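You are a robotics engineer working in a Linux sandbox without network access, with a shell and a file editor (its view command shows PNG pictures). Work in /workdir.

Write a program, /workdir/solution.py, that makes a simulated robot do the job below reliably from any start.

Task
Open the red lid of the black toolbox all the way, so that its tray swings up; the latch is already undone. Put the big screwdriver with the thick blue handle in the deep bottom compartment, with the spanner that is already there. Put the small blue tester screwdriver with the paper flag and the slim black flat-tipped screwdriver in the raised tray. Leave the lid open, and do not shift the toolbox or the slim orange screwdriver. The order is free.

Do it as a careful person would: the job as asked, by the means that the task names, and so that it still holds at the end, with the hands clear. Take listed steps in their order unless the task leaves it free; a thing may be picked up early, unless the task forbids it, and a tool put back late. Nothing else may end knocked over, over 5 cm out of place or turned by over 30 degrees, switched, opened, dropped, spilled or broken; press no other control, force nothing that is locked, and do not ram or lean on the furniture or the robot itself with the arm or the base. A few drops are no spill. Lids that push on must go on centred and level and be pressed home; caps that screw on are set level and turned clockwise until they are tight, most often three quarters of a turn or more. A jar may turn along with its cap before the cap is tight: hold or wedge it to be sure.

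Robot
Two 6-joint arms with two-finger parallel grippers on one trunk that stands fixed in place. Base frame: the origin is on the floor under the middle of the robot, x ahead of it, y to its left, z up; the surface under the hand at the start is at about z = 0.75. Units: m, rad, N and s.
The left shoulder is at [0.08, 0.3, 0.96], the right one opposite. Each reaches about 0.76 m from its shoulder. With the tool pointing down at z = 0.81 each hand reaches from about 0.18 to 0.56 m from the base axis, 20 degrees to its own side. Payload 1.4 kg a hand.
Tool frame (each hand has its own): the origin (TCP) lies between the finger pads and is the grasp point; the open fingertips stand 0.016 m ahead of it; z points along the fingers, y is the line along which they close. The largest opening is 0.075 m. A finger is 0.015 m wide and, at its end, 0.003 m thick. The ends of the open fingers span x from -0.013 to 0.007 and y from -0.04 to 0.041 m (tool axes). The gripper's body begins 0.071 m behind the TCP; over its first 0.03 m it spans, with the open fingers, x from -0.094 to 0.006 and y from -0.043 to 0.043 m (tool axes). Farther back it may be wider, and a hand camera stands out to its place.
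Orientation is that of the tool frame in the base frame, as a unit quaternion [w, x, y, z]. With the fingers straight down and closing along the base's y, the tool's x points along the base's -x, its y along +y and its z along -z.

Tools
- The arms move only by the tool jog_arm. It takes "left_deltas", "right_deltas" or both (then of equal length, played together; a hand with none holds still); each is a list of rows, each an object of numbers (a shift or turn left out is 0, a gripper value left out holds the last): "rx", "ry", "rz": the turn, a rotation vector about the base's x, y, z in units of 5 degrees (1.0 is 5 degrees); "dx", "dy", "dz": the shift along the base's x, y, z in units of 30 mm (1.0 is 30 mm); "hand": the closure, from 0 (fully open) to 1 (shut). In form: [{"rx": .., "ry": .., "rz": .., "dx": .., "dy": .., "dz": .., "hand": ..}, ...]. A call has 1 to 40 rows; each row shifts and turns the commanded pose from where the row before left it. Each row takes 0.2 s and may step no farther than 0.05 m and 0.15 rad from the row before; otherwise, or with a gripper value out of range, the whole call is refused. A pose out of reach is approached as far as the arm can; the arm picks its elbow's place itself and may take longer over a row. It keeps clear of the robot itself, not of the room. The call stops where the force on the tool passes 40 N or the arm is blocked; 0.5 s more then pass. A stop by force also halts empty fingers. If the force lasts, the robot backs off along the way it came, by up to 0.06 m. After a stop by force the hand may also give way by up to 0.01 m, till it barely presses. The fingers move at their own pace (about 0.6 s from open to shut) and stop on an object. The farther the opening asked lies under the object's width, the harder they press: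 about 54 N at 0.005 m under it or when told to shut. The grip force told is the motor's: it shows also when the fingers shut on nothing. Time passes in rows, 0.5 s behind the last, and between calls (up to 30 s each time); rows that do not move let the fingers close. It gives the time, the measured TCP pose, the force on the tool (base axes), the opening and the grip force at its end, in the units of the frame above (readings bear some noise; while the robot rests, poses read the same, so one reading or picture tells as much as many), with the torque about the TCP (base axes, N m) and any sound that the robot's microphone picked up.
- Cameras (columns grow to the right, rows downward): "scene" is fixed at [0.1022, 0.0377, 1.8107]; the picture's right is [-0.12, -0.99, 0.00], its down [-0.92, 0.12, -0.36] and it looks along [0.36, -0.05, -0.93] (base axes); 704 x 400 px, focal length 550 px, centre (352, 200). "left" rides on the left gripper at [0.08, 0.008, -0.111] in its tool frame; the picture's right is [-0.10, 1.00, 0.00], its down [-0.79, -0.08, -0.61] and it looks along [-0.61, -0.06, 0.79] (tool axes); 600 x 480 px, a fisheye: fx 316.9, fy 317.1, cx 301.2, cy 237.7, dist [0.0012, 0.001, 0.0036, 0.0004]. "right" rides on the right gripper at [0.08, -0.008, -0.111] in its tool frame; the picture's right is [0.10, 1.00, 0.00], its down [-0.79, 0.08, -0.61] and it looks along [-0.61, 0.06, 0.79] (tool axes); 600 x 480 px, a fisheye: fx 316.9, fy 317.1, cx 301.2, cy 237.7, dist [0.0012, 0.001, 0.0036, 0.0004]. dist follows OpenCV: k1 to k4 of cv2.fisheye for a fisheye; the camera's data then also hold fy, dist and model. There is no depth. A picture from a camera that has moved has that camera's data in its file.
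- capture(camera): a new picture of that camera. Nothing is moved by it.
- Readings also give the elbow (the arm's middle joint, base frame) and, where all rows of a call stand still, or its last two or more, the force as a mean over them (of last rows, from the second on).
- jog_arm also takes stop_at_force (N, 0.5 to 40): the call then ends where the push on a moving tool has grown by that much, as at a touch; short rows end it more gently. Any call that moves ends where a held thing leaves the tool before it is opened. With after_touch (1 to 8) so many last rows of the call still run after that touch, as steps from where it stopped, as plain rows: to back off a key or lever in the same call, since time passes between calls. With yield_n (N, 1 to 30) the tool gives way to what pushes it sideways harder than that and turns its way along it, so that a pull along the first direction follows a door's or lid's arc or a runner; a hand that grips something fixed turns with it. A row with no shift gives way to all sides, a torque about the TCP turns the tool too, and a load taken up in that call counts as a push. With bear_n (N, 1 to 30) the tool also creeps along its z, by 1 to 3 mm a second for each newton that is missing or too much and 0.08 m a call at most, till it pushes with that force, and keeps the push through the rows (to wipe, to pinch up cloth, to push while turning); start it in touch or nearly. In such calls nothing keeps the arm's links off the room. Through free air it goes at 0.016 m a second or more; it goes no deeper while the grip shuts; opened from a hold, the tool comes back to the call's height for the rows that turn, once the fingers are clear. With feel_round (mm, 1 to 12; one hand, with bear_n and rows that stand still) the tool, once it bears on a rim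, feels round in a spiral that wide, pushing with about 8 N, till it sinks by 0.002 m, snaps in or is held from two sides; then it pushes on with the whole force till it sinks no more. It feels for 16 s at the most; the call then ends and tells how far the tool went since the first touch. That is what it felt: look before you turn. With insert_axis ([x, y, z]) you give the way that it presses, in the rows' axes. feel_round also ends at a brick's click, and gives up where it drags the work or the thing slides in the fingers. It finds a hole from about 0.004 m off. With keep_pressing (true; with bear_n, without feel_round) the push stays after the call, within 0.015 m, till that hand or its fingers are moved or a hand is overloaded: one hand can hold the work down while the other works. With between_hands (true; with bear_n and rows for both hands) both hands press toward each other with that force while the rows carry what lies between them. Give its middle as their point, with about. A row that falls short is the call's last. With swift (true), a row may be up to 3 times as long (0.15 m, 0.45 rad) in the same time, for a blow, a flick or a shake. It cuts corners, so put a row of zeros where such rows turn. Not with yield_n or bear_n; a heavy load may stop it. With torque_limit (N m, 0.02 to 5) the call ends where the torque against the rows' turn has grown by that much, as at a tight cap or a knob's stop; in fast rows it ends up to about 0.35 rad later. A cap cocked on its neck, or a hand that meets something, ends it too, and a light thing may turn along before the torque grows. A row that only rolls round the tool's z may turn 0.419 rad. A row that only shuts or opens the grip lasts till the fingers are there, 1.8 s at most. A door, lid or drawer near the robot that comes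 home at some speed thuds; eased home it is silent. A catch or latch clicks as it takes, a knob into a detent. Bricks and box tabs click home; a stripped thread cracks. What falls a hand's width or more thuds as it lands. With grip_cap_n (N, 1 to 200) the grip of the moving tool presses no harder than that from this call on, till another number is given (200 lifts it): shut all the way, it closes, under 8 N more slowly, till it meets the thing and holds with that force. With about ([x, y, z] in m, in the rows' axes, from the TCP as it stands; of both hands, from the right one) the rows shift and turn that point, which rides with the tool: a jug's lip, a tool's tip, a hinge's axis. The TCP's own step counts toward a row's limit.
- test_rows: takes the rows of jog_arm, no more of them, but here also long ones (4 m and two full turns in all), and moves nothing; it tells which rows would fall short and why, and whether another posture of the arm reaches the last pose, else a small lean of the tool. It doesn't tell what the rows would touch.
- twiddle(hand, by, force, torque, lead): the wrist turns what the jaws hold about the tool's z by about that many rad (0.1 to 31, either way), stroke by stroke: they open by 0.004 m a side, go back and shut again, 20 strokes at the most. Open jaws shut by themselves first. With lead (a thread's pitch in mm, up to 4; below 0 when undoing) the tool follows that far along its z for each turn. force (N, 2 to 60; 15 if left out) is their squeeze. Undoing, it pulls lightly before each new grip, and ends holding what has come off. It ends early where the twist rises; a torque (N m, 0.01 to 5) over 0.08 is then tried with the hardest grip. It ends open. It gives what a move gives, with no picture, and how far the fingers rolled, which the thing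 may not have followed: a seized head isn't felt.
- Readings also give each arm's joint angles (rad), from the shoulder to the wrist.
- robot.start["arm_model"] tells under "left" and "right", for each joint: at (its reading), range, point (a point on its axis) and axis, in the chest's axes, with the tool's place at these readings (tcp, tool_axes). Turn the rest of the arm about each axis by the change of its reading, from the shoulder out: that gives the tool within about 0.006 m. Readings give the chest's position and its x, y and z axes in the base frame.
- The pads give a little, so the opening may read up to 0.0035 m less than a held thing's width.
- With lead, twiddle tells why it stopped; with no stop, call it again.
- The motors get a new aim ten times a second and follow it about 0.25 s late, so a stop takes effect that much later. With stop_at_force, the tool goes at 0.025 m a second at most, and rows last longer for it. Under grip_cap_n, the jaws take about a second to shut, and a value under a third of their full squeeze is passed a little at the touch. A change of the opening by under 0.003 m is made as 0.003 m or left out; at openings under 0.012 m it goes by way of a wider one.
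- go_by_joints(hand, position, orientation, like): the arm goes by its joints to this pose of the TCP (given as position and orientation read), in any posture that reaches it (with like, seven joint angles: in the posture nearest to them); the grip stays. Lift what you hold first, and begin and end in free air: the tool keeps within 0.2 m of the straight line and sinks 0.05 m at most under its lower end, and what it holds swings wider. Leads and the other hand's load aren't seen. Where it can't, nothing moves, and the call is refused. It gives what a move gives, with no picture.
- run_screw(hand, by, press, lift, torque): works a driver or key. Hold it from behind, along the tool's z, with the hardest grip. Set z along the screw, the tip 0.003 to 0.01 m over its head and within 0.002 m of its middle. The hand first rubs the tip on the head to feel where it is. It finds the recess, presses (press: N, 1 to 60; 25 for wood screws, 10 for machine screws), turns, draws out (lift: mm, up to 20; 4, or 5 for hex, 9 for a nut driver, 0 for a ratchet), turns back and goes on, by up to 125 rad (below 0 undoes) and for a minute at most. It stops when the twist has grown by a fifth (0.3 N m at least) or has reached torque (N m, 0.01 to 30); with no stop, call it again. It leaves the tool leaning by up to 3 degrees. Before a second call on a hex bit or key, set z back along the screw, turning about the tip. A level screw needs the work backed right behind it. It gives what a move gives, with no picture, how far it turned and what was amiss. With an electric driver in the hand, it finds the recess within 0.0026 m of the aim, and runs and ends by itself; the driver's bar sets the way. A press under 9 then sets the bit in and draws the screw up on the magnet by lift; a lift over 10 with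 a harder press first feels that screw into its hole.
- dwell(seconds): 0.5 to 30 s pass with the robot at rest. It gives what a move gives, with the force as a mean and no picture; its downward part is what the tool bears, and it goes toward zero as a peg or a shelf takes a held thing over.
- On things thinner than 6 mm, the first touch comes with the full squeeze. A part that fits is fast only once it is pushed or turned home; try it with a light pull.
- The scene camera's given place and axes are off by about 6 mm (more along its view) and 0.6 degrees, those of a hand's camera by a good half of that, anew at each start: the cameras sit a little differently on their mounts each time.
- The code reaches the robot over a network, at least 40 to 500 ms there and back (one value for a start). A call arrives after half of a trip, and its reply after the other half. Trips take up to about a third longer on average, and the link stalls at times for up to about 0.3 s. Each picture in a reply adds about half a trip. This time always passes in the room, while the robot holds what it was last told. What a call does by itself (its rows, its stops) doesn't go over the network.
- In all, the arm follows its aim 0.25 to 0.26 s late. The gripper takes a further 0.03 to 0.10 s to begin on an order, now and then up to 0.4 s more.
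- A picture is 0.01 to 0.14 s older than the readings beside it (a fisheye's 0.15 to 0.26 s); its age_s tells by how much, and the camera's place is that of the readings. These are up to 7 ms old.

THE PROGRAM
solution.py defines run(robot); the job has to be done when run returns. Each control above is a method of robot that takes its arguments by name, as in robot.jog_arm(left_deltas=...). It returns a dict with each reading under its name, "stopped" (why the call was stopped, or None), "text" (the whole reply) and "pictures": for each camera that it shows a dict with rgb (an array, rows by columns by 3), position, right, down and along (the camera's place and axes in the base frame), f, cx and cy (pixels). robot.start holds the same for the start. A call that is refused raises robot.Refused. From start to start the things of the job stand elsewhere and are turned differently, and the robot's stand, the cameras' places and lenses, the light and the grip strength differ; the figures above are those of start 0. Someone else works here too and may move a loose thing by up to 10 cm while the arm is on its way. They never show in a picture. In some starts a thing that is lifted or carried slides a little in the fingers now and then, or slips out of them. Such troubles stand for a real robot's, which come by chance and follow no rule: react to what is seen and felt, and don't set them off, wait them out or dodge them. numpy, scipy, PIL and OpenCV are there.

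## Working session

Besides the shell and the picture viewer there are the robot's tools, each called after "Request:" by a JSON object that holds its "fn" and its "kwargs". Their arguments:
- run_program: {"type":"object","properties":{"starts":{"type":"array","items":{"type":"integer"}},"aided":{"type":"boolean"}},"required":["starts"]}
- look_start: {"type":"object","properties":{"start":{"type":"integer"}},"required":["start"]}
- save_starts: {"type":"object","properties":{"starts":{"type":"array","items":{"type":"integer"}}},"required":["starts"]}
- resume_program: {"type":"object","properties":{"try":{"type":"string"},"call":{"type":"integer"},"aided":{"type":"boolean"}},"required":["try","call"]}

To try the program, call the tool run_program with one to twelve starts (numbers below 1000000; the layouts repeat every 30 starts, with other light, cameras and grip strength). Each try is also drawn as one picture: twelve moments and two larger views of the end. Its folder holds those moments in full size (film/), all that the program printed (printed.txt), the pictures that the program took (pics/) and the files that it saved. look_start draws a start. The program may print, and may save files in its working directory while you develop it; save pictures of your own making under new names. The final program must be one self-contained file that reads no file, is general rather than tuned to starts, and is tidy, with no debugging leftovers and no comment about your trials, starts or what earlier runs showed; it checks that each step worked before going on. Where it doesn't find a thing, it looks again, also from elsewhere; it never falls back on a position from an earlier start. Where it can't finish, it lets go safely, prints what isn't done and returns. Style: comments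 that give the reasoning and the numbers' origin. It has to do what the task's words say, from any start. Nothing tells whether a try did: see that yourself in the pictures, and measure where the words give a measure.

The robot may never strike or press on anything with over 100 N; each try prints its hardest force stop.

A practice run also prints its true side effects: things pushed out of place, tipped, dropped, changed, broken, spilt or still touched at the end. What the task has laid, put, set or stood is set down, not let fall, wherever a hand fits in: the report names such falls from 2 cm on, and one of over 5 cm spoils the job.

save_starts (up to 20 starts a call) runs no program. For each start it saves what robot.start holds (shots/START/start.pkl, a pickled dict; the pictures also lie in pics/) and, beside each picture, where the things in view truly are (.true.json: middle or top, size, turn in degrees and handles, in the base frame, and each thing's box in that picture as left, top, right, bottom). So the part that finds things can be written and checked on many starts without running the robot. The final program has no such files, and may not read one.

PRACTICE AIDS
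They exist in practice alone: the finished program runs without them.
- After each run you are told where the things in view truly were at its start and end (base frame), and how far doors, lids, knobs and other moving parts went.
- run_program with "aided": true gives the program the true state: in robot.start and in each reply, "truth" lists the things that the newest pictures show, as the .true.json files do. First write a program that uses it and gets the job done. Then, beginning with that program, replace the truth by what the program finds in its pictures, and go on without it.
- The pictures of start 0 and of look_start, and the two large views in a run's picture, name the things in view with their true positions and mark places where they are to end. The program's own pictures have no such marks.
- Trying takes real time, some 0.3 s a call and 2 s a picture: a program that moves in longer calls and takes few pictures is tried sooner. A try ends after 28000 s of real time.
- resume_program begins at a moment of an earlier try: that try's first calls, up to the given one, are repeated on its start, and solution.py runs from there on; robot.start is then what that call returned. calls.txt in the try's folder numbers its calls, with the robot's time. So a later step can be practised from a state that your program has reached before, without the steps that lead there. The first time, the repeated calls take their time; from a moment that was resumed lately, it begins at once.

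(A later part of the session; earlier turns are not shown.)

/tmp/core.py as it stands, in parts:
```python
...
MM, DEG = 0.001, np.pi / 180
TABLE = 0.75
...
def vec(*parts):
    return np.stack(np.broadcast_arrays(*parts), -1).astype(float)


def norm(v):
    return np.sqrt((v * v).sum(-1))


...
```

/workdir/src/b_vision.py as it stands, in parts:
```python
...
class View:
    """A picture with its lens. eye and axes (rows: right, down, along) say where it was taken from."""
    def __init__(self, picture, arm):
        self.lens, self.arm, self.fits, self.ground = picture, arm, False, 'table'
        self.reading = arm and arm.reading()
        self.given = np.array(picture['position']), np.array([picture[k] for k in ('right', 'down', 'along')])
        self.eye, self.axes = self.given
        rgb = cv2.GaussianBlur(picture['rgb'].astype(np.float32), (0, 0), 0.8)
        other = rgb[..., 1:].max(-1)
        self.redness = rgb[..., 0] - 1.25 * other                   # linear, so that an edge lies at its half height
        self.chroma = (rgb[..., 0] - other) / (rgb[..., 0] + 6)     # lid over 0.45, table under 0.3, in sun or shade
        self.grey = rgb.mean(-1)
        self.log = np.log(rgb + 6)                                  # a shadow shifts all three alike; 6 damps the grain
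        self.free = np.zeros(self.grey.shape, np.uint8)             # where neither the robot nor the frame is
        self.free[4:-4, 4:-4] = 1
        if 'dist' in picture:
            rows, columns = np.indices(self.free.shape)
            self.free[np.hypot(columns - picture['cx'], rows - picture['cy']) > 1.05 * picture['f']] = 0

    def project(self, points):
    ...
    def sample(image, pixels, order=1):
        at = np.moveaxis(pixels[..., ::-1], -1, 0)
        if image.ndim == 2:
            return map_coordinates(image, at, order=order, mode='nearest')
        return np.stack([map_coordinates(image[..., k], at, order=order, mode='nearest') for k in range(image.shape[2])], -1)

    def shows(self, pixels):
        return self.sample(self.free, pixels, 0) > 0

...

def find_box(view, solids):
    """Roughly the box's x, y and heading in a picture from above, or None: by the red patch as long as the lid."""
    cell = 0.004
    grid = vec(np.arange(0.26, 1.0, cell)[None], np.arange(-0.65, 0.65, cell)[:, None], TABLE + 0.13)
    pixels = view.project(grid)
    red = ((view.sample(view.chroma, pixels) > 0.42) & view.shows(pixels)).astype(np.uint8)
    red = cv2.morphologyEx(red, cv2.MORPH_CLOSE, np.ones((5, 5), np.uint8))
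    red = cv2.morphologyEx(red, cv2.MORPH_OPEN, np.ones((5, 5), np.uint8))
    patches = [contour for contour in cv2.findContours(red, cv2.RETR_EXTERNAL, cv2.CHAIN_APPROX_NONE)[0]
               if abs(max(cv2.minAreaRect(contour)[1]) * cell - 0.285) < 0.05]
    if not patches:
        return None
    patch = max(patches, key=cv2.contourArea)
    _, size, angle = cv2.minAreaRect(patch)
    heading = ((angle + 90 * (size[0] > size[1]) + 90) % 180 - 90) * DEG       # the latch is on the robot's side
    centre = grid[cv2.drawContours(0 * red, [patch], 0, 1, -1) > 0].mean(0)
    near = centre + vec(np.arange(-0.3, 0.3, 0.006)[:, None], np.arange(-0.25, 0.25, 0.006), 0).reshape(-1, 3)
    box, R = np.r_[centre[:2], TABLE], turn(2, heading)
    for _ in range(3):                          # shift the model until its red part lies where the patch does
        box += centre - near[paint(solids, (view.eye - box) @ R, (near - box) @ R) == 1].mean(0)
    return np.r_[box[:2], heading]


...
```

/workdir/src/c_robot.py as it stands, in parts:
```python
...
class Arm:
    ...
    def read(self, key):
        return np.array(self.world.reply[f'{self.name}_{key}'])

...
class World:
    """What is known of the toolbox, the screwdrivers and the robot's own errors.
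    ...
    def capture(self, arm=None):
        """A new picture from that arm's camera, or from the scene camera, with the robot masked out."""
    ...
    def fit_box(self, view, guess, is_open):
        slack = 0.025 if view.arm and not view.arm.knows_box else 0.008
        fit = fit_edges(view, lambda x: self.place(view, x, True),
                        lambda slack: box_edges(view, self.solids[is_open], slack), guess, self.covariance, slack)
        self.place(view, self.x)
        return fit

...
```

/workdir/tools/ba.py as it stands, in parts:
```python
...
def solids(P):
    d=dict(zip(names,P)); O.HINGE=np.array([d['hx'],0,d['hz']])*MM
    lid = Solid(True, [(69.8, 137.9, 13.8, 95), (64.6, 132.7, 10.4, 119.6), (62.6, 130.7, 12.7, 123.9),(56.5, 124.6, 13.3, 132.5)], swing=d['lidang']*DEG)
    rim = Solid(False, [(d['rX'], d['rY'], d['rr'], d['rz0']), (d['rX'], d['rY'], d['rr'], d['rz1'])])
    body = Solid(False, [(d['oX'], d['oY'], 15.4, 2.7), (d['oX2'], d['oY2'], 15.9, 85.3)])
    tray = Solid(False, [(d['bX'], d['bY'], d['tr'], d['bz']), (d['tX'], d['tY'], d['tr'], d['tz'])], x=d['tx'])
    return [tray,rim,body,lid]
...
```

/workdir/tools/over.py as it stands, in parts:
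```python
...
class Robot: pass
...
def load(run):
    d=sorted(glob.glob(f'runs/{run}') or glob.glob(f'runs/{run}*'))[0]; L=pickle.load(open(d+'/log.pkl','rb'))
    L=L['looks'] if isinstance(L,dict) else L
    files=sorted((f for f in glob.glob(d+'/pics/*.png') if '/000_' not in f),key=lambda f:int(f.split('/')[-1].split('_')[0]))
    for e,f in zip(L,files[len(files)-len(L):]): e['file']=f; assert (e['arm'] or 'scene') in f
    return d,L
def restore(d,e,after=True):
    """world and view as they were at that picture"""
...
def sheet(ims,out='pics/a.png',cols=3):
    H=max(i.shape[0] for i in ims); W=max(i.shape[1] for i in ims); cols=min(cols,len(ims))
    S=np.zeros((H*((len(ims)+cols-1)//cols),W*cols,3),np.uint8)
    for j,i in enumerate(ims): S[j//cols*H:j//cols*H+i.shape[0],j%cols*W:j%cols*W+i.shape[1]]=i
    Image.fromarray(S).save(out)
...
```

```bash
cd /workdir; cat src/e_job.py; cat tools/dev.py; cat tools/build.sh tools/lg.sh tools/ov.py tools/over.py
```

```text
# ----------------------------------------------------------------------------------------------------------- the job

PARKED = np.array([1.3, 0.3, 1.3, 1.15, 0, 0])          # swung out to the side, 0.2 m over the table
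LOOKOUT = np.array([-0.5, -0.2, 1.4, 1.4, 0, 0])        # swung in, and high enough to pass over the open box
ROUNDS = 20                                             # the job takes five if nothing goes wrong
# Where a hand camera looks for what the scene camera misses: in the box, beside it, before it and behind it.
HAUNTS = np.array([[0, 0, 50], [0, 270, 0], [0, -270, 0], [-190, 0, 0], [170, 200, 0], [170, -200, 0],
                   [-120, 420, 0], [-120, -420, 0]]) * MM


def mirrored(arm, q):
    return q * [arm.side, 1, 1, 1, arm.side, arm.side]


def travel(world, arm, goal):
    if norm(goal - arm.posture()) > 0.03:
        arm.follow(plan_route(world, arm, goal)[0])


def park(world, but=None):
    """One arm works at a time; the other one waits at the side."""
    for arm in world.arms:
        if arm is not but and norm(mirrored(arm, PARKED) - arm.posture()) > 0.2:
            travel(world, arm, mirrored(arm, PARKED))


def clear_the_view(world, arm):
    """Nothing is known yet of what lies under the hand, so it goes straight up before it swings aside."""
    arm.calibrate(world.robot.start)
    p, R = arm.pose()
    arm.slide(p + 0.07 * UP, R, 0.02)
    way = np.linspace(arm.posture(), mirrored(arm, PARKED), 19)
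    for part in (way[1:9], way[9:]):
        arm.follow(part)
        if arm.mount_support < 140:                     # something dark was behind the fingers
            arm.calibrate(world.robot.capture(camera=arm.name))


def look_at_box(world, arm):
    """From the front and 0.4 m away the whole outline is in view, which ties this arm's readings to the box."""
    for distance, elevation in ((0.38, 45 * DEG), (0.45, 60 * DEG)):
        travel(world, arm, view_posture(world, arm, world.from_box(0.08 * UP), distance, elevation, 0)[1])
        if world.look(arm).fits:
            return
    raise Setback(f'the {arm.name} hand does not see the toolbox as expected')


def look_down(world, target, arms):
    """A picture from 0.28 m above target, by that one of the arms which gets there best."""
    _, q, arm = min(((*view_posture(world, arm, target, 0.28, 85 * DEG), arm) for arm in arms), key=lambda v: v[0])
    park(world, arm)
    if not arm.knows_box:
        look_at_box(world, arm)
    travel(world, arm, q)
    return world.look(arm)


def identify(view, tools, bay, centre, reach):
    """Places those of the tools that the view shows in that bay. The best match is settled first, and masked."""
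    tools = list(tools)
    while tools:
        (score, middle, heading), tool = max(((spot(view, tool, bay, centre, reach), tool) for tool in tools),
                                             key=lambda match: match[0][0])
        if score < SEEN:
            break
        tool.bay, tool.middle, tool.heading = bay, middle, heading
        view.hide_tool(tool)
        tools.remove(tool)


def view_of(world, view, bay):
    """The part of a view in which that bay's floor shows."""
    if bay == TABLETOP:
        view = copy(view)
        world.hide_box(view)
        return view
    for z in (bay.floor + 8, bay.walls[2]):
        view = view.through(world.from_box(bay.corners(z)), 4)
    if view.ground == 'table':
        view.ground = 'box'
    if bay == BOTTOM:
        view.hide(world.from_box(np.vstack([TRAY.corners(TRAY.floor), TRAY.corners(TRAY.walls[2])])), 0)
    return view


def find_on_table(world, view, tools, centre, reach):
    view = view_of(world, view, TABLETOP)
    span = np.linspace(-reach, reach, 20) / 2
    view.hide_off_table(vec(centre[0] + span[:, None], centre[1] + span, TABLE))
    for tool in world.tools:
        if tool.bay == TABLETOP and tool not in tools:
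            view.hide_tool(tool)
    identify(copy(view), tools, TABLETOP, centre, reach)
    return view


def find_in_box(world, view, tool):
    for bay in (tool.goal, BOTTOM if tool.goal == TRAY else TRAY):
        part = view_of(world, view, bay)
        for other in world.tools:
            if other.bay == bay and other is not tool:
                part.hide_tool(other)
        if world.is_open and not tool.bay:
            identify(part, [tool], bay, world.from_box(bay.corners(0).mean(0)), 0.13)


def survey(world):
    """Finds the box and what lies on the table, with both arms out of the way."""
    park(world)
    view = world.capture()
    if not world.recognise_box(view):
        for arm in world.arms:
            travel(world, arm, mirrored(arm, LOOKOUT))
            recognised = world.recognise_box(world.capture(arm))
            park(world)
            if recognised:
                break
        else:
            raise Setback('the toolbox was not recognised')
        world.place(view, world.x)
    # The orange one keeps its place if it is out of sight; the others may have been moved, and must be seen anew.
    tools = [tool for tool in world.tools if tool.bay in (None, TABLETOP) and tool.mirages < 2]
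    for tool in world.tools:
        if tool.goal and tool.bay == TABLETOP:
            tool.bay = None
    world.overview = find_on_table(world, view, tools, world.from_box(0 * UP), 0.6)
    world.overview.inland = cv2.distanceTransform(world.overview.free, cv2.DIST_L2, 3)


def hunt(world, tool):
    for target in world.from_box(HAUNTS):
        view = look_down(world, target, world.arms)
        if target[2] > TABLE:
            find_in_box(world, view, tool)
        else:
            find_on_table(world, view, [other for other in world.tools if not other.bay], target, 0.2)
        if tool.bay:
            return
    raise Setback(f'{tool.name} was not found')


def open_lid(world):
    arm, x = plan_hook(world)
    look_at_box(world, arm)
    arm.set_opening(FULL_OPENING)

    def pose(point):
        p, R = hook_pose(world, x, point[None])
        return p[0], R[0]

    travel(world, arm, arm.joints(*pose(HOOK_WAIT)))
    for point in (HOOK_WAIT, HOOK_NEAR, HOOK_NEAR):
        arm.settle(*pose(point))
        if not world.look(arm).fits:
            raise Setback('the catch is not where it was expected')
    arm.settle(*pose(HOOK_NEAR), 0.001)
    arm.slide(*pose((HOOK_NEAR + HOOK_IN) / 2))
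    arm.slide(*pose(HOOK_IN), 0.005)
    for point in HOOK_ARC:
        arm.slide(*pose(point), 0.007)
    world.is_open = True                                # for the way back; the next survey tells whether it is
    for point in (*HOOK_PUSH, HOOK_PUSH[0] - [0.06, 0, 0]):
        arm.slide(*pose(point), 0.012)


def touch_down(arm, p, R, down):
    """Lowers the fingertips in steps of 3 mm until they stall 7 mm behind their aim, which takes about 5 N."""
    for depth in np.arange(-9, 22, 3) * MM:
        before = arm.pose()[0][2]
        arm.follow([arm.joints(p + depth * down, R)], free=False)
        z = arm.pose()[0][2]
        if before - z < 0.0012 and z - (p[2] - depth) > 0.007:
            break


def take(world, tool, plan):
    arm = plan.arm
    park(world, arm)
    if not arm.knows_box:
        look_at_box(world, arm)
    arm.set_opening(spread(tool))
    p, R = grasp_pose(tool, plan.grasp_flip, plan.grasp)
    travel(world, arm, arm.joints(p - STAND_OFF * R[:, 2], R))
    for _ in range(3):
        view = world.look(arm)
        if tool.bay == TABLETOP and not world.sight(view_of(world, view, TABLETOP), tool):
            tool.mirages += 1
            raise Setback(f'{tool.name} is not where it was seen')
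        p, R = grasp_pose(tool, plan.grasp_flip, plan.grasp)
        if norm(p - STAND_OFF * R[:, 2] - arm.pose()[0]) < 0.012:
            break
        arm.settle(p - STAND_OFF * R[:, 2], R, 0.005)
    tool.mirages = 0
    down = R[:, 2] - (R[:, 2] @ tool.axis()) * tool.axis()      # keeps the handle midway between the fingers
    down /= -down[2]
    arm.slide(p - 0.025 * down, R)
    arm.settle(p - 0.015 * down, R, 0.003)
    if tool.bay == TRAY:                                # the tray hangs on links and is not to be pressed
        arm.settle(p - 0.002 * down, R)
    else:                                               # heights are known to 5 mm, too little for a slim handle
        touch_down(arm, p, R, down)
    reached, R = arm.pose()
    arm.set_opening(0)
    arm.tool, arm.hold = tool, in_hand(tool, reached + (reached[2] - p[2]) * down, R)
    if not arm.holds():
        arm.tool = None
        arm.set_opening(spread(tool))
    arm.slide(reached - STAND_OFF * R[:, 2], R)
    if arm.tool is None:
        raise Setback(f'{tool.name} was missed')
    tool.bay = None


def check_hold(arm):
    if not arm.holds():
        tool, arm.tool = arm.tool, None
        raise Setback(f'{tool.name} has left the hand')


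def lay(world, plan):
    arm, tool = plan.arm, plan.arm.tool

    def pose():
        _, plan.lay = lowest(lambda x: lay_cost(world, arm, tool, arm.hold, plan.bay, plan.lay_flip, x),
                             *lay_range(plan.bay), [plan.lay])
        return lay_pose(world, tool, arm.hold, plan.bay, plan.lay_flip, plan.lay)

    # The way is broken for a look before it gets tight, and again just short of its end.
    check_hold(arm)
    world.look(arm)
    postures, room = plan_route(world, arm, arm.joints(*pose()))
    arm.follow(postures[:np.flatnonzero(room >= min(0.025, room.max()))[-1] + 1])
    check_hold(arm)
    world.look(arm)
    p, R = pose()
    travel(world, arm, arm.joints(p - 0.015 * R[:, 2], R))
    check_hold(arm)
    world.look(arm)
    p, R = lay_pose(world, tool, arm.hold, plan.bay, plan.lay_flip, plan.lay)
    arm.slide(p, R, 0.006)
    check_hold(arm)
    arm.set_opening(arm.opening() + LET_GO + 0.002)
    arm.tool, tool.bay = None, plan.bay
    tool.middle, tool.heading = laid(world, tool, plan.bay, plan.lay_flip, plan.lay)
    arm.slide(p - 0.025 * R[:, 2], R, 0.008)
    if plan.bay != TABLETOP:
        view = look_down(world, tool.middle, [arm])
        tool.bay = None                                 # it counts as stowed only once it is seen there
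        find_in_box(world, view, tool)


def next_step(world):
    """Does what is due, judging by a fresh look. Returns whether anything was left to do."""
    for arm in world.arms:
        if arm.tool:
            check_hold(arm)
            lay(world, plan_laying(world, arm))
    survey(world)
    left = [tool for tool in world.tools if tool.goal and tool.bay != tool.goal]
    if not world.is_open:
        open_lid(world)
    elif left:
        tool = min(left, key=lambda tool: tool.turns // 3)      # one that keeps failing lets the others go first
        tool.turns += 1
        if not tool.bay:
            hunt(world, tool)
        if tool.bay != tool.goal:
            plan = plan_carry(world, tool, tool.turns < 6)
            take(world, tool, plan)
            lay(world, plan)
    else:
        return False
    return True


def run(robot):
    world = World(robot)
    for arm in world.arms:
        clear_the_view(world, arm)
    for _ in range(ROUNDS):
        try:
            if not next_step(world):
                print('The lid is open and the three screwdrivers are in their places.')
                return
        except Setback as setback:
            print(setback)
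# ---- development wrapper
import pickle, time, traceback
np.set_printoptions(precision=1, suppress=True, linewidth=200)
LOG = []
BAYNAME = {None: None, BOTTOM: 'bottom', TRAY: 'tray', TABLETOP: 'table'}
NAMES = ['big cross-head screwdriver', 'slim flat screwdriver', 'mains tester screwdriver', 'slim cross-head screwdriver']
class Spy:
    def __init__(s, robot):
        s.r, s.start, s.truth, s.n, s.t = robot, robot.start, {}, 0, 0
        s.pics = 0; s.note(robot.start)
    def note(s, reply):
        s.fresh = {t['name']: t for t in reply.get('truth', [])}
        s.truth.update(s.fresh)
        s.t = reply.get('time_s', s.t)
        return reply
    def __getattr__(s, name):
        def call(**kw):
            s.n += 1
            reply = s.note(getattr(s.r, name)(**kw))
            s.pics += name == 'capture'
            if 'sound' in reply.get('text', '').lower() or 'heard' in reply.get('text', '').lower():
                say('    SOUND', s.n, [l for l in reply['text'].split('\n') if 'sound' in l.lower() or 'heard' in l.lower()])
            return reply
        return call
TEXT = open('log.txt', 'w')
def say(*a, loud=False):
    print(f'[{SPY.n:3d} {SPY.t:5.0f}s]', *a, file=TEXT, flush=True)
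    if loud: print(f'[{SPY.n}]', *a)
def wrap(owner, name, after, before=None):
    f = owner[name] if isinstance(owner, dict) else getattr(owner, name)
    def g(*a, **k):
        t0 = time.process_time()
        if before: before(*a, **k)
        r = f(*a, **k)
        after(r, time.process_time() - t0, *a, **k)
        return r
    owner.__setitem__(name, g) if isinstance(owner, dict) else setattr(owner, name, g)
def box_truth():
    T = SPY.truth
    if 'toolbox' not in T: return None
    yaw = (T['toolbox']['yaw'] + 90) * DEG
    return np.r_[np.array(T['toolbox']['centre'][:2]) + 0.003 * np.array([np.cos(yaw), np.sin(yaw)]), yaw]
def on_capture(view, dt, world, arm=None):
    WORLD[0] = world
    LOG.append(dict(n=SPY.n, pic=SPY.n + SPY.pics, lens=view.lens, arm=arm and arm.name, reading=view.reading, x=world.x.copy(), cov=world.covariance.copy(), is_open=world.is_open,
                    mount=arm and arm.mount, opening=arm and arm.opening(), truth=dict(SPY.truth), fresh=list(SPY.fresh), reply={k: v for k, v in world.reply.items() if k not in ('pictures', 'arm_model')},
                    tool=arm and arm.tool and world.tools.index(arm.tool), hold=arm and arm.hold,
                    tools=[(t.middle, t.heading, BAYNAME[t.bay]) for t in world.tools]))
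def on_fit(r, dt, world, view, guess, is_open):
    x = r[0]; b = box_truth()
    msg = f'fit {view.arm.name if view.arm else "scene"} open={is_open} good {r[2]} share {r[3]:.2f}'
    if b is not None: msg += f' box err {(x[:3] - b) / [MM, MM, DEG]} lid {SPY.truth.get("toolbox lid", {}).get("now")}'
    else: msg += f' box {x[:3] / [MM, MM, DEG]}'
    if view.arm:
        rel = lambda x: (forward(view.arm.side, view.reading + view.arm.error(x))[0] - np.r_[x[:2], TABLE]) @ turn(2, x[2])
        msg += f' tcp {rel(x) / MM} moved {(rel(x) - rel(guess)) / MM} err {view.arm.error(x) / MM}'
    LOG[-1].setdefault('fits', []).append((x, r[2], r[3], is_open))
    say(msg, f'{dt:.1f}s')
def on_spot(r, dt, view, tool, bay, *a, **k):
    T = SPY.truth.get(NAMES[[t.name for t in screwdrivers()].index(tool.name)])
    e = '' if T is None or r[1] is None else f'err {(r[1] - T["centre"]) / MM} {(r[2] / DEG - T["yaw"] + 180) % 360 - 180:.1f}'
    say(f'  spot {view.arm.name if view.arm else "scene"} {tool.name[4:14]} {BAYNAME[bay]} {r[0]:.2f}', None if r[1] is None else (r[1] / MM, round(r[2] / DEG)), e, f'{dt:.1f}s')
MOVES = []
def before_send(arm, rows): MOVES.append(dict(n=SPY.n + 1, arm=arm.name, rows=rows, aim=arm.aim, before=arm.reading(), held=arm.tool is not None))
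def on_send(r, dt, arm, rows): MOVES[-1].update(after=arm.reading(), joints=arm.read('joint angles'), force=arm.read('force'), t=SPY.t, width=arm.opening())
def on_follow(r, dt, arm, postures, free=True):
    MOVES[-1].update(target=np.asarray(postures[-1]) - arm.error(), free=free)
    p, R = arm.pose(); P, Q, _ = forward(arm.side, np.asarray(postures[-1]))
    if VERBOSE: say(f'    {arm.name} rows {len(postures)} to {arm.world.to_box(P) / MM} off {(p - P) / MM} {rotvec(R @ Q.T) / DEG} F {arm.read("force")} w {arm.opening() / MM:.1f}')
def on_carry(r, dt, world, tool, *a):
    say(f'PLAN {tool.name}: {r.arm.name} cost {r.cost:.1f} flips {r.grasp_flip}{r.lay_flip} grasp {r.grasp / [DEG, DEG, MM]} {BAYNAME[r.bay]} {r.lay / [MM, MM, MM, DEG, DEG, DEG]} {dt:.1f}s')
def before_sight(w, view, tool): B4[:] = w.to_box(view.arm.pose()[0]), w.to_box(tool.middle)
def on_sight(r, dt, w, view, tool):
    T = SPY.truth.get(NAMES[w.tools.index(tool)]); b = box_truth(); e = ''
    if T and b is not None: e = ((w.to_box(tool.middle) - (T['centre'] - np.r_[b[:2], TABLE]) @ turn(2, b[2])) @ turn(2, tool.heading)) / MM
    say(f'  sight {r} tcp moved', (w.to_box(view.arm.pose()[0]) - B4[0]) / MM, 'tool moved', (w.to_box(tool.middle) - B4[1]) / MM, 'err', e)
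B4 = []
wrap(World, 'sight', on_sight, before_sight)
wrap(globals(), 'touch_down', lambda r, dt, arm, p, R, down: say('  touch', (arm.pose()[0] - p) / MM))
def held(arm):
    T = SPY.fresh.get(NAMES[arm.world.tools.index(arm.tool)]); b = box_truth()
    if T and b is not None:
        p, R = arm.pose(); w = arm.world; c = w.from_box((T['centre'] - np.r_[b[:2], TABLE]) @ turn(2, b[2])); ax = R @ arm.hold[1]
        say('  held off', ((c - p) @ R - arm.hold[0]) / MM, f"tilt {T['tilt']} model {abs(np.arcsin(ax[2])) / DEG:.0f} yaw {(np.arctan2(ax[1], ax[0]) / DEG - T['yaw'] + 180) % 360 - 180:.0f} w {arm.opening() / MM:.1f}")
wrap(World, 'look', lambda r, dt, w, arm: arm.tool and held(arm))
VERBOSE = True
WORLD = [None]
G = globals()
wrap(World, 'capture', on_capture); wrap(World, 'fit_box', on_fit); wrap(G, 'spot', on_spot); wrap(Arm, 'follow', on_follow)
wrap(G, 'plan_carry', on_carry); wrap(Arm, 'send', on_send, before_send)
wrap(G, 'plan_hook', lambda r, dt, w: say('HOOK', r[0].name, r[1] / DEG, f'{dt:.1f}s'))
wrap(G, 'plan_route', lambda r, dt, *a, **k: say(f'  route rows {len(r[0])} room {r[1].min() / MM:.0f} {dt:.1f}s'))
wrap(G, 'view_posture', lambda r, dt, *a, **k: say(f'  view cost {r[0]:.1f} {dt:.1f}s'))
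wrap(G, 'find_mount', lambda r, dt, v, side: say(f'mount {side} support {r[0]} {(r[1][0] - given_mount(side)[0]) / MM}'))
wrap(Arm, 'set_opening', lambda r, dt, arm, o: say(f'  opening {o / MM:.1f} -> {arm.opening() / MM:.1f} force {arm.read("gripper_force")}'))
_init = Setback.__init__
def _told(self, *a): say('SETBACK', *a); print(SPY.n, end=' '); Exception.__init__(self, *a)
Setback.__init__ = _told
_run = run
def run(robot):
    global SPY
    SPY = Spy(robot)
    try:
        _run(SPY)
    except Exception:
        print(traceback.format_exc())
    say('END cpu', round(time.process_time()), loud=True)
    for e in LOG:
        e['lens'] = {k: v for k, v in e['lens'].items() if k != 'rgb'}
    pickle.dump(dict(looks=LOG, moves=MOVES), open('log.pkl', 'wb'))
#!/bin/bash
# build.sh [dev]: joins the parts into solution.py
cd /workdir
python3 - "$@" <<'P'
import sys,glob
parts=[open(f).read().strip('\n') for f in sorted(glob.glob('src/[a-e]_*.py'))]
s='\n\n\n'.join(parts)+'\n'
open('/tmp/core.py','w').write(s)
for extra in sys.argv[1:]: s+='\n\n'+open(f'tools/{extra}.py').read()
open('solution.py','w').write(s)
P
#!/bin/bash
# lg.sh RUN FROM TO [pattern]
awk -F'[][ ]+' -v a=$2 -v b=$3 '{n=$2+0} n>=a && n<=b' /workdir/runs/$1/log.txt | grep -E "${4:-.}" | sed -E 's/^\[ *([0-9]+) +[0-9]+s\]/\1/; s/ [0-9.]+s$//; s/array//; s/ lid -?0.0//; s/ lid 120.0//' | tr -s ' ' | cut -c1-${W:-150}
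"""ov.py RUN:n ...: overlays from several runs"""
import sys; sys.path.insert(0,'tools')
from over import *
ims=[]
for a in sys.argv[1:]:
    run,n=a.split(':'); d,L=load(run); e=min(L,key=lambda e:abs(e['n']-int(n)))
    im=draw(*restore(d,e)); cv2.putText(im,f"{run} {e['n']}",(5,15),0,0.5,(255,255,0)); ims.append(im)
sheet(ims,cols=2)
"""over.py RUN [n ...]: pictures of a run with the model drawn in"""
import sys,glob,pickle
exec(open('/tmp/core.py').read())
from PIL import Image, ImageDraw
np.set_printoptions(precision=1,suppress=True,linewidth=200)
NAMES = ['big cross-head screwdriver', 'slim flat screwdriver', 'mains tester screwdriver', 'slim cross-head screwdriver']
class Robot: pass
_W=[None]
def load(run):
    d=sorted(glob.glob(f'runs/{run}') or glob.glob(f'runs/{run}*'))[0]; L=pickle.load(open(d+'/log.pkl','rb'))
    L=L['looks'] if isinstance(L,dict) else L
    files=sorted((f for f in glob.glob(d+'/pics/*.png') if '/000_' not in f),key=lambda f:int(f.split('/')[-1].split('_')[0]))
    for e,f in zip(L,files[len(files)-len(L):]): e['file']=f; assert (e['arm'] or 'scene') in f
    return d,L
def restore(d,e,after=True):
    """world and view as they were at that picture"""
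    r=Robot(); r.start=e['reply']
    if _W[0] is None: _W[0]=World(r)
    w=_W[0]; w.robot=r; w.reply=e['reply']; w.x=e['x'].copy(); w.covariance=e['cov'].copy(); w.is_open=e['is_open']
    name=e['arm'] or 'scene'; arm=None
    for a in w.arms: a.tool=None
    if e['arm']:
        arm=w.arms[e['arm']=='right']; arm.mount=e['mount']
        if e['tool'] is not None: arm.tool=w.tools[e['tool']]; arm.hold=e['hold']
    for t,(m,h,s) in zip(w.tools,e['tools']): t.middle,t.heading,t.bay=m,h,{'bottom':BOTTOM,'tray':TRAY,'table':TABLETOP}.get(s)
    if after and e.get('fits'):
        f=max(e['fits'],key=lambda f:f[1])
        if f[2]>0.4 and f[1]>=80: w.x=f[0].copy(); w.is_open=f[3]
    lens=dict(e['lens']); lens['rgb']=np.array(Image.open(e['file']).convert('RGB'))
    r.capture=lambda camera: {'pictures':{camera:lens}}
    return w,w.capture(arm)
def picture(v,g=0.6,k=1):
    im=(255*(v.lens['rgb']/255.)**g).astype(np.uint8)
    return cv2.resize(im,None,fx=k,fy=k,interpolation=cv2.INTER_CUBIC) if k!=1 else im.copy()
def dot(im,uv,c,k=1,r=1):
    for u in np.reshape(uv,(-1,2)):
        if np.all(abs(u)<5000): cv2.circle(im,tuple(np.round((u+.5)*k*16-8).astype(int).tolist()),r*16,c,-1,cv2.LINE_AA,4)
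def draw(w,v,k=1):
    im=picture(v,k=k)
    for c in cv2.findContours(v.free,cv2.RETR_LIST,cv2.CHAIN_APPROX_SIMPLE)[0]: cv2.polylines(im,[c*k],True,(90,90,160),1)
    if w.is_open is not None:
        w.place(v,w.x,True)
        seek=v.seek
        def spy(px,n,reach,red):
            h,ok=seek(px,n,reach,red)
            good=ok&(abs(((h-px)*n).sum(-1))<1.5) if len(px) else ok
            dot(im,px[good],(0,255,0),k); dot(im,px[~ok],(255,0,255),k); dot(im,px[ok&~good],(255,255,0),k)
            return h,ok
        v.seek=spy; box_edges(v,w.solids[w.is_open],0.0008); v.seek=seek
        w.place(v,w.x)
    for t in w.tools:
        if v.arm and v.arm.tool is t:
            p,R=v.arm.pose(); dot(im,v.project(p+t.balls(*v.arm.hold)[:,:3]@R.T),(0,255,255),k)
        elif t.bay: dot(im,v.project(t.balls(t.middle,t.axis())[:,:3]),(255,128,0),k)
    return im
def sheet(ims,out='pics/a.png',cols=3):
    H=max(i.shape[0] for i in ims); W=max(i.shape[1] for i in ims); cols=min(cols,len(ims))
    S=np.zeros((H*((len(ims)+cols-1)//cols),W*cols,3),np.uint8)
    for j,i in enumerate(ims): S[j//cols*H:j//cols*H+i.shape[0],j%cols*W:j%cols*W+i.shape[1]]=i
    Image.fromarray(S).save(out)
if __name__=='__main__':
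    d,L=load(sys.argv[1]); ns=list(map(int,sys.argv[2:])); ims=[]
    if not ns: print([(e['n'],e['arm']) for e in L])
    for e in L:
        if e['n'] in ns:
            im=draw(*restore(d,e)); cv2.putText(im,str(e['n']),(5,15),0,0.5,(255,255,0)); ims.append(im)
    if ims: sheet(ims)
```

```bash
cd /workdir; ls runs; ls shots/0; tools/lg.sh 017_start7 0 30 | head -40; ls runs/017_start7/pics | head; cat /tmp/d1.py
```

```text
002_start1
004_start0
005_start19
006_start0
006_start12
006_start39
007_start0
008_start0
009_start0
010_start1
010_start18
010_start19
010_start24
010_start25
010_start6
011_start19
012_start19
013_start19
014_start19
015_start19
016_start19
016_start6
017_start1
017_start18
017_start2
017_start24
017_start25
017_start7
018_start18
pics
start.pkl
0 mount 1 support 143 [-0.2 0.6 0.7]
1 left rows 4 to [396.5 302.9 205.7] off [-1.2 0.8 -0.5] [0.1 0.3 0.1] F [-0.8 0. -3. ] w 75.0
2 left rows 8 to [342.6 486.7 207. ] off [ 0.7 0.7 -0.7] [0.3 0. 0.2] F [3.8 2. 1.2] w 75.0
3 left rows 10 to [151.7 630.2 209.9] off [0.3 0. 0.9] [ 0.2 -0.1 -0.1] F [1.1 2.6 1.1] w 75.0
3 mount -1 support 95 [ 3.9 -0.1 -4.2]
4 right rows 4 to [ 398.1 -298.9 204.9] off [-0.8 0. -0.8] [-0.1 0.6 0. ] F [ 0. 0.1 -2.1] w 75.0
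5 right rows 8 to [ 345. -485.1 206.5] off [-0.6 -0.7 -0.2] [-0.2 0.1 -0.3] F [ 3.4 -1. 1.2] w 75.0
6 mount -1 support 144 [ 4. -0.1 -4.2]
7 right rows 10 to [ 151.7 -630.2 209.9] off [-1.8 0.2 0.7] [-0. 0.2 -0.2] F [ 0.7 -1.9 0.2] w 75.0
8 fit scene open=False good 28 share 0.25 box err [-42.1 7.1 0. ]
8 fit scene open=True good 40 share 0.17 box err [-209.6 -20.8 0.4]
8 route rows 19 room 121
9 left rows 19 to [263.5 188.8 316.8] off [-0.9 -1. -0.6] [-0. 0. -0.4] F [ 2.9 -1. 3.8] w 75.0
10 route rows 20 room 105
11 left rows 20 to [151.7 630.2 209.9] off [-1.1 0. -0.5] [0. 0.2 0.1] F [-1.8 -3.9 -1.1] w 75.0
11 route rows 19 room 120
12 right rows 19 to [ 263.5 -188.8 316.8] off [ 0.1 0.8 -0.2] [ 0.3 -0. 0.4] F [2.2 1.5 1.8] w 75.0
13 route rows 20 room 105
14 right rows 20 to [ 151.7 -630.2 209.9] off [-0.3 0.3 -0.4] [-0.3 0.1 -0.1] F [-0.6 3.4 -1.2] w 75.0
14 SETBACK the toolbox was not recognised
15 fit scene open=False good 30 share 0.27 box err [-33.3 7.3 -0.1]
15 fit scene open=True good 40 share 0.17 box err [-209.1 -21.8 0.4]
15 route rows 19 room 120
16 left rows 19 to [263.5 188.8 316.8] off [-0.5 -1.4 -0. ] [-0.2 0.2 -0.7] F [ 1.8 -0.3 -0.2] w 75.0
17 route rows 20 room 105
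18 left rows 20 to [151.7 630.2 209.9] off [-0.6 2. -1.6] [-0.3 0.4 0.2] F [0.5 1.5 1.3] w 75.0
18 route rows 19 room 120
19 right rows 19 to [ 263.5 -188.8 316.8] off [1. 1.9 1.1] [ 0.4 -0.1 0.2] F [2.4 0.7 2.6] w 75.0
20 route rows 20 room 105
21 right rows 20 to [ 151.7 -630.2 209.9] off [-1.4 -0.1 -1.5] [ 0.4 0.3 -0.2] F [-1.5 3.7 -1.4] w 75.0
21 SETBACK the toolbox was not recognised
22 fit scene open=False good 30 share 0.27 box err [-31.7 7.3 0. ]
22 fit scene open=True good 40 share 0.17 box err [-208.9 -21.7 0.3]
22 route rows 20 room 119
23 left rows 20 to [263.5 188.8 316.8] off [ 1. -0.1 3.1] [-0.3 -0. -0.3] F [ 2.5 -0.5 1.7] w 75.0
24 route rows 19 room 105
25 left rows 19 to [151.7 630.2 209.9] off [ 0.8 -0.1 0.2] [0. 0.2 0.2] F [-1.1 -4.4 -1.5] w 75.0
25 route rows 20 room 119
26 right rows 20 to [ 263.5 -188.8 316.8] off [ 0.2 0.1 -0. ] [0.4 0.2 0.2] F [ 1. -0.2 1.7] w 75.0
27 route rows 19 room 105
000_left.json
000_left.png
000_right.json
000_right.png
000_scene.json
000_scene.png
008_right.json
008_right.png
010_scene.json
010_scene.png
import sys; sys.path.insert(0,'tools')
from over import *
def where(T,box):
    c=np.array(T['centre'])-np.r_[box,TABLE]
    return 'table' if abs(c[1])>0.13 or c[0]<-0.075 else 'tray' if c[2]>0.1 else 'bottom' if c[2]<0.035 else 'air'
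res={}
for run in sys.argv[1:]:
    d,L=load(run); prev=None; seen=set(); box=L[0]['truth']['toolbox lid']['centre'][:2]
    for i,e in enumerate(L):
        if e['truth']['toolbox lid']['now']<100: continue
        now=tuple(where(e['truth'][n],box) for n in NAMES[:3])
        if e['arm'] is None:
            w,v=restore(d,e)
            if not w.is_open: continue
            if prev and (prev[1],now) not in seen:
                seen.add((prev[1],now))
                for k,t in enumerate(w.tools[:3]):
                    for bay,bn in ((BOTTOM,'bottom'),(TRAY,'tray')):
                        new=[j for j in range(3) if now[j]==bn and prev[1][j]!=bn]
                        if new and k not in new: continue
                        s,m,h=spot(view_of(w,v.since(prev[0]),bay),t,bay,w.from_box(bay.corners(0).mean(0)),0.13)
                        err='' if not new or m is None else f"({norm(w.to_box(m)[:2]-(np.array(e['truth'][NAMES[k]]['centre'][:2])-box))/MM:.0f})"
                        res.setdefault(('diff',k,bn,bool(new)),[]).append(f'{s:.2f}'[1:]+err)
            prev=v,now
        elif e['tool'] is None and e['is_open'] and e['opening']<0.04 and L[i-1]['tool'] is not None:
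            w,v=restore(d,e)
            j=L[i-1]['tool']; nxt=[x for x in L[i:] if x['arm'] is None][0]; now=tuple(where(nxt['truth'][n],box) for n in NAMES[:3])
            for k,t in enumerate(w.tools[:3]):
                for bay,bn in ((BOTTOM,'bottom'),(TRAY,'tray')):
                    if any(now[j]==bn for j in range(3)) and now[k]!=bn: continue
                    s,m,h=spot(view_of(w,v,bay),t,bay,w.from_box(bay.corners(0).mean(0)),0.13)
                    err='' if now[k]!=bn or m is None else f"({norm(w.to_box(m)[:2]-(np.array(nxt['truth'][NAMES[k]]['centre'][:2])-box))/MM:.0f})"
                    res.setdefault(('hand',k,bn,now[k]==bn),[]).append(f'{s:.2f}'[1:]+err)
for k in sorted(res): print(k,' '.join(res[k]) if k[3] else 'max '+' '.join(sorted(res[k])[::-1][:6]))
```

```bash
cd /workdir; tools/build.sh dev; cat > /tmp/g1.py <<'E'
import sys; sys.path.insert(0,'tools')
from over import *
d,L=load('017_start7'); e=[e for e in L if e['arm'] is None][0]
w,v=restore(d,e)
rgb=cv2.GaussianBlur(v.lens['rgb'].astype(np.float32),(0,0),0.8)
R,G,B=np.moveaxis(rgb,-1,0)
hue=(R-np.maximum(G,B)-abs(G-B))/(R+6)
f=lambda a,lo,hi: cv2.applyColorMap((np.clip((a-lo)/(hi-lo),0,1)*255).astype(np.uint8),cv2.COLORMAP_JET)[...,::-1]
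sheet([v.lens['rgb'],f(v.chroma,0,0.84),f(hue,-0.2,0.4),f(v.redness,-50,100)],cols=2)
E
OMP_NUM_THREADS=1 python3 /tmp/g1.py
```

```text
(no output)
```

View /workdir/pics/a.png

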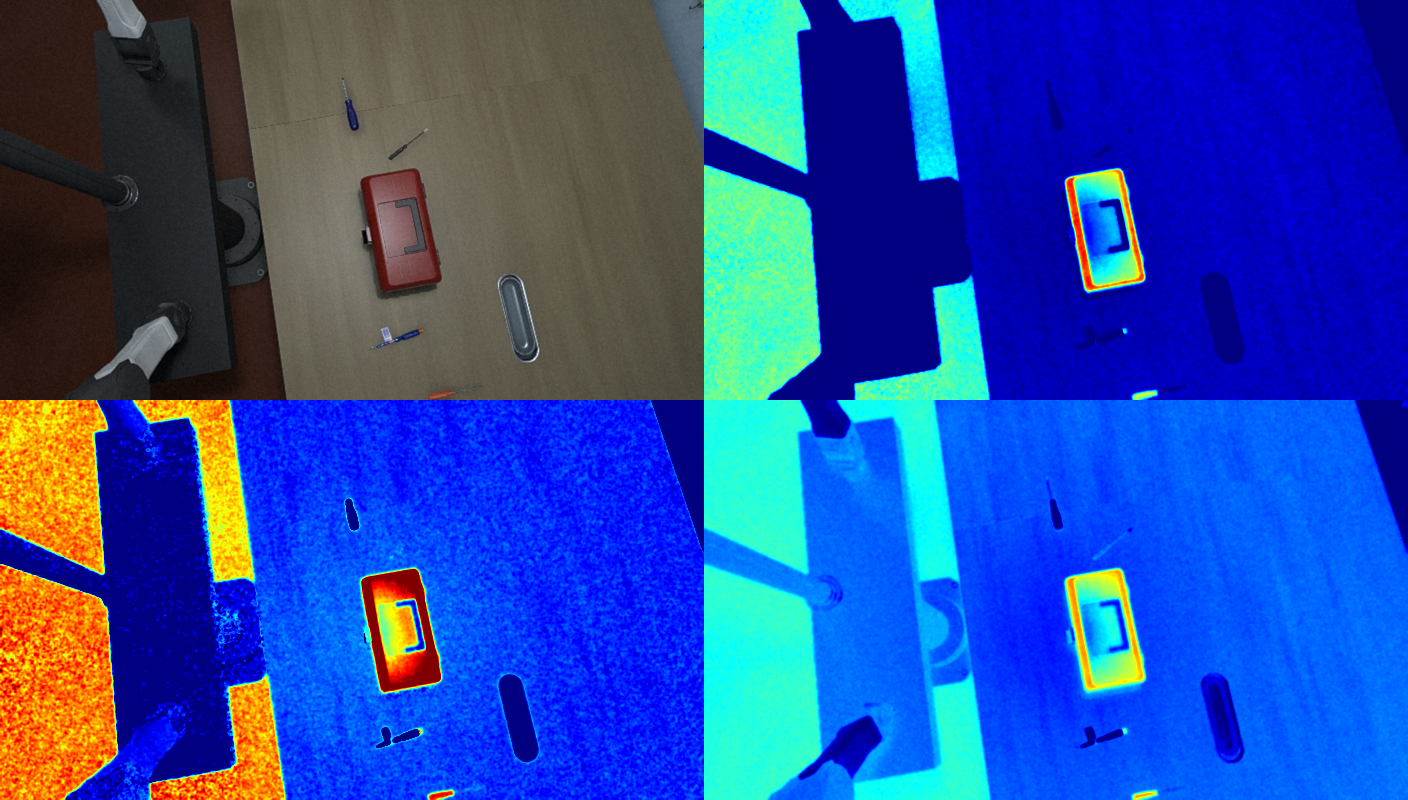

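Request:
{"fn": "save_starts", "kwargs": {"starts": [900,901,902,903,904,905,906,907,908,909,910,911,912,913,914,915,916,917,918,919]}}

```text
shots/900: start.pkl, pics/000_scene.true.json, pics/000_right.true.json, pics/000_left.true.json
shots/901: start.pkl, pics/000_scene.true.json, pics/000_right.true.json, pics/000_left.true.json
shots/902: start.pkl, pics/000_scene.true.json, pics/000_right.true.json, pics/000_left.true.json
shots/903: start.pkl, pics/000_scene.true.json, pics/000_right.true.json, pics/000_left.true.json
shots/904: start.pkl, pics/000_scene.true.json, pics/000_right.true.json, pics/000_left.true.json
shots/905: start.pkl, pics/000_scene.true.json, pics/000_right.true.json, pics/000_left.true.json
shots/906: start.pkl, pics/000_scene.true.json, pics/000_right.true.json, pics/000_left.true.json
shots/907: start.pkl, pics/000_scene.true.json, pics/000_right.true.json, pics/000_left.true.json
shots/908: start.pkl, pics/000_scene.true.json, pics/000_right.true.json, pics/000_left.true.json
shots/909: start.pkl, pics/000_scene.true.json, pics/000_right.true.json, pics/000_left.true.json
shots/910: start.pkl, pics/000_scene.true.json, pics/000_right.true.json, pics/000_left.true.json
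shots/911: start.pkl, pics/000_scene.true.json, pics/000_right.true.json, pics/000_left.true.json
shots/912: start.pkl, pics/000_scene.true.json, pics/000_right.true.json, pics/000_left.true.json
shots/913: start.pkl, pics/000_scene.true.json, pics/000_right.true.json, pics/000_left.true.json
shots/914: start.pkl, pics/000_scene.true.json, pics/000_right.true.json, pics/000_left.true.json
shots/915: start.pkl, pics/000_scene.true.json, pics/000_right.true.json, pics/000_left.true.json
shots/916: start.pkl, pics/000_scene.true.json, pics/000_right.true.json, pics/000_left.true.json
shots/917: start.pkl, pics/000_scene.true.json, pics/000_right.true.json, pics/000_left.true.json
shots/918: start.pkl, pics/000_scene.true.json, pics/000_right.true.json, pics/000_left.true.json
shots/919: start.pkl, pics/000_scene.true.json, pics/000_right.true.json, pics/000_left.true.json
```

Request:
{"fn": "save_starts", "kwargs": {"starts": [920,921,922,923,924,925,926,927,928,929,930,931,932,933,934,935,936,937,938,939]}}

```text
shots/920: start.pkl, pics/000_scene.true.json, pics/000_right.true.json, pics/000_left.true.json
shots/921: start.pkl, pics/000_scene.true.json, pics/000_right.true.json, pics/000_left.true.json
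shots/922: start.pkl, pics/000_scene.true.json, pics/000_right.true.json, pics/000_left.true.json
shots/923: start.pkl, pics/000_scene.true.json, pics/000_right.true.json, pics/000_left.true.json
shots/924: start.pkl, pics/000_scene.true.json, pics/000_right.true.json, pics/000_left.true.json
shots/925: start.pkl, pics/000_scene.true.json, pics/000_right.true.json, pics/000_left.true.json
shots/926: start.pkl, pics/000_scene.true.json, pics/000_right.true.json, pics/000_left.true.json
shots/927: start.pkl, pics/000_scene.true.json, pics/000_right.true.json, pics/000_left.true.json
shots/928: start.pkl, pics/000_scene.true.json, pics/000_right.true.json, pics/000_left.true.json
shots/929: start.pkl, pics/000_scene.true.json, pics/000_right.true.json, pics/000_left.true.json
shots/930: start.pkl, pics/000_scene.true.json, pics/000_right.true.json, pics/000_left.true.json
shots/931: start.pkl, pics/000_scene.true.json, pics/000_right.true.json, pics/000_left.true.json
shots/932: start.pkl, pics/000_scene.true.json, pics/000_right.true.json, pics/000_left.true.json
shots/933: start.pkl, pics/000_scene.true.json, pics/000_right.true.json, pics/000_left.true.json
shots/934: start.pkl, pics/000_scene.true.json, pics/000_right.true.json, pics/000_left.true.json
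shots/935: start.pkl, pics/000_scene.true.json, pics/000_right.true.json, pics/000_left.true.json
shots/936: start.pkl, pics/000_scene.true.json, pics/000_right.true.json, pics/000_left.true.json
shots/937: start.pkl, pics/000_scene.true.json, pics/000_right.true.json, pics/000_left.true.json
shots/938: start.pkl, pics/000_scene.true.json, pics/000_right.true.json, pics/000_left.true.json
shots/939: start.pkl, pics/000_scene.true.json, pics/000_right.true.json, pics/000_left.true.json
```

```bash
cd /workdir; python3 - <<'E'
import re
s=open('src/b_vision.py').read()
s=s.replace("""        self.grey = rgb.mean(-1)
""","""        self.hue = self.chroma - abs(rgb[..., 1] - rgb[..., 2]) / (rgb[..., 0] + 6)     # lid over 0.15 even in glare, wood 0
        self.grey = rgb.mean(-1)
""")
old=s[s.index("def find_box("):s.index("    patch = max(patches")]
new='''def find_box(view, solids, level):
    """Roughly the box's x, y and heading in a picture from above, or None: by the red patch as long as the lid."""
    cell = 0.004
    grid = vec(np.arange(0.26, 1.0, cell)[None], np.arange(-0.65, 0.65, cell)[:, None], TABLE + 0.13)
    pixels = view.project(grid)
    red = ((view.sample(view.hue, pixels) > level) & view.shows(pixels)).astype(np.uint8)
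    red = cv2.morphologyEx(red, cv2.MORPH_CLOSE, np.ones((5, 5), np.uint8))
    red = cv2.drawContours(red, cv2.findContours(red, cv2.RETR_EXTERNAL, cv2.CHAIN_APPROX_NONE)[0], -1, 1, -1)
    red = cv2.morphologyEx(red, cv2.MORPH_OPEN, np.ones((5, 5), np.uint8))
    patches = [contour for contour in cv2.findContours(red, cv2.RETR_EXTERNAL, cv2.CHAIN_APPROX_NONE)[0]
               if abs(max(cv2.minAreaRect(contour)[1]) * cell - 0.285) < 0.05]
    if not patches:
        return None
'''
s=s.replace(old,new)
open('src/b_vision.py','w').write(s)
E
tools/build.sh dev
cat > /tmp/g2.py <<'E'
import sys,json,os; sys.path.insert(0,'tools')
from over import *
rows=[]
r=Robot(); w=None
for k in sorted(map(int,os.listdir('shots'))):
    r.start=pickle.load(open(f'shots/{k}/start.pkl','rb'))
    if w is None: w=World(r); cov=w.covariance.copy()
    w.reply=r.start; w.x=np.zeros(33); w.covariance=cov.copy(); r.capture=lambda camera: r.start
    T={t['name']:t for t in json.load(open(f'shots/{k}/pics/000_scene.true.json'))} if isinstance(json.load(open(f'shots/{k}/pics/000_scene.true.json')),list) else None
    if T is None: print(json.load(open(f'shots/{k}/pics/000_scene.true.json')).keys()); break
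    v=w.capture(); v.free[4:-4,4:-4]|=0
    out=[]
    for level in (0.1,0.25):
      for o in (False,True):
        b=find_box(v,w.solids[o],level)
        if b is None: out.append('none'); continue
        x,_,g,s=w.fit_box(v,np.r_[b,w.x[3:]],o)
        out.append(f'{g:3d}/{s:.2f}'+(f'({norm(x[:2]-T["toolbox"]["centre"][:2])/MM:.0f})' if not o else ''))
    print(k,*out)
E
OMP_NUM_THREADS=1 python3 /tmp/g2.py | paste - - | column -t
```

```text
bash: column: command not found
```

```bash
cd /workdir; OMP_NUM_THREADS=1 python3 /tmp/g2.py | paste - -
```

```text
dict_keys(['time_s', 'things'])	
```

```bash
cd /workdir; python3 - <<'E'
s=open('/tmp/g2.py').read()
a=s.index("    T={"); b=s.index("    v=w.capture")
s=s[:a]+"    T={t['name']:t for t in json.load(open(f'shots/{k}/pics/000_scene.true.json'))['things']}\n"+s[b:]
open('/tmp/g2.py','w').write(s)
E
OMP_NUM_THREADS=1 python3 /tmp/g2.py | paste - -
```

```text
0 141/0.77(8)  63/0.25 140/0.77(8)  64/0.26	1  97/0.87(5)  92/0.36  97/0.88(4)  92/0.36
2 none none none none	3 101/0.98(11)  46/0.21 101/0.98(11)  46/0.21
4 100/0.70(13)  19/0.11 100/0.70(13)  19/0.10	5  97/0.96(5)   9/0.05  97/0.96(5)   0/0.00
6 121/0.90(13)  23/0.09 121/0.90(13)  26/0.10	7  92/0.91(9)  44/0.26  92/0.91(9)  43/0.25
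8  94/0.93(6)  61/0.21  93/0.92(5)  60/0.21	9 132/0.77(8)  62/0.26 131/0.77(8)  62/0.26
10 132/0.71(7)  66/0.25 132/0.71(6)  66/0.25	11  82/0.91(10)  33/0.22  81/0.90(10)  33/0.22
12  93/0.86(17)  54/0.22  93/0.86(17)  51/0.21	13  80/0.79(4)  37/0.27  80/0.79(4)  39/0.28
14  98/0.92(11)  15/0.07  98/0.92(11)  16/0.07	15 114/0.82(13)  14/0.07 114/0.82(13)  14/0.07
16 none none none none	17  83/0.70(4)  43/0.23  83/0.70(5)  44/0.24
18  76/0.85(14)  54/0.32  23/0.21(68)  51/0.30	19 115/0.73(2)  51/0.19 115/0.73(2)  49/0.18
20 none none none none	21  97/1.00(15)  36/0.16  97/1.00(15)  36/0.16
22 112/0.92(7)  18/0.07 108/0.89(7)  18/0.07	23  95/0.90(11)  17/0.08  95/0.90(11)  17/0.08Traceback (most recent call last):
  File "/tmp/g2.py", line 17, in <module>
    out.append(f'{g:3d}/{s:.2f}'+(f'({norm(x[:2]-T["toolbox"]["centre"][:2])/MM:.0f})' if not o else ''))
                                                 ~^^^^^^^^^^^
KeyError: 'toolbox'
```

```bash
cd /workdir; cat > /tmp/g3.py <<'E'
import sys,json,os; sys.path.insert(0,'tools')
from over import *
ims=[]
for k in sorted(map(int,os.listdir('shots'))):
    st=pickle.load(open(f'shots/{k}/start.pkl','rb'))
    T={t['name']:t for t in json.load(open(f'shots/{k}/pics/000_scene.true.json'))['things']}
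    v=View(st['pictures']['scene'],None)
    c=np.array(T['toolbox lid']['centre'])
    g=vec(c[0]+np.arange(-.16,.16,.004)[None],c[1]-np.arange(-.24,.24,.004)[:,None],TABLE+.13)
    px=v.project(g); im=v.sample(v.lens['rgb'],px); h=v.sample(v.hue,px)
    m=np.zeros_like(im); m[h>0.1]=(120,120,0); m[h>0.25]=(255,255,255); m[(h<=0.1)&(h>0.05)]=(0,0,160)
    im=np.hstack([(255*(im/255.)**.7).astype(np.uint8),m]); cv2.putText(im,str(k),(2,10),0,0.35,(255,255,0)); ims.append(im)
sheet(ims,cols=10)
E
OMP_NUM_THREADS=1 python3 /tmp/g3.py
```

```text
(no output)
```

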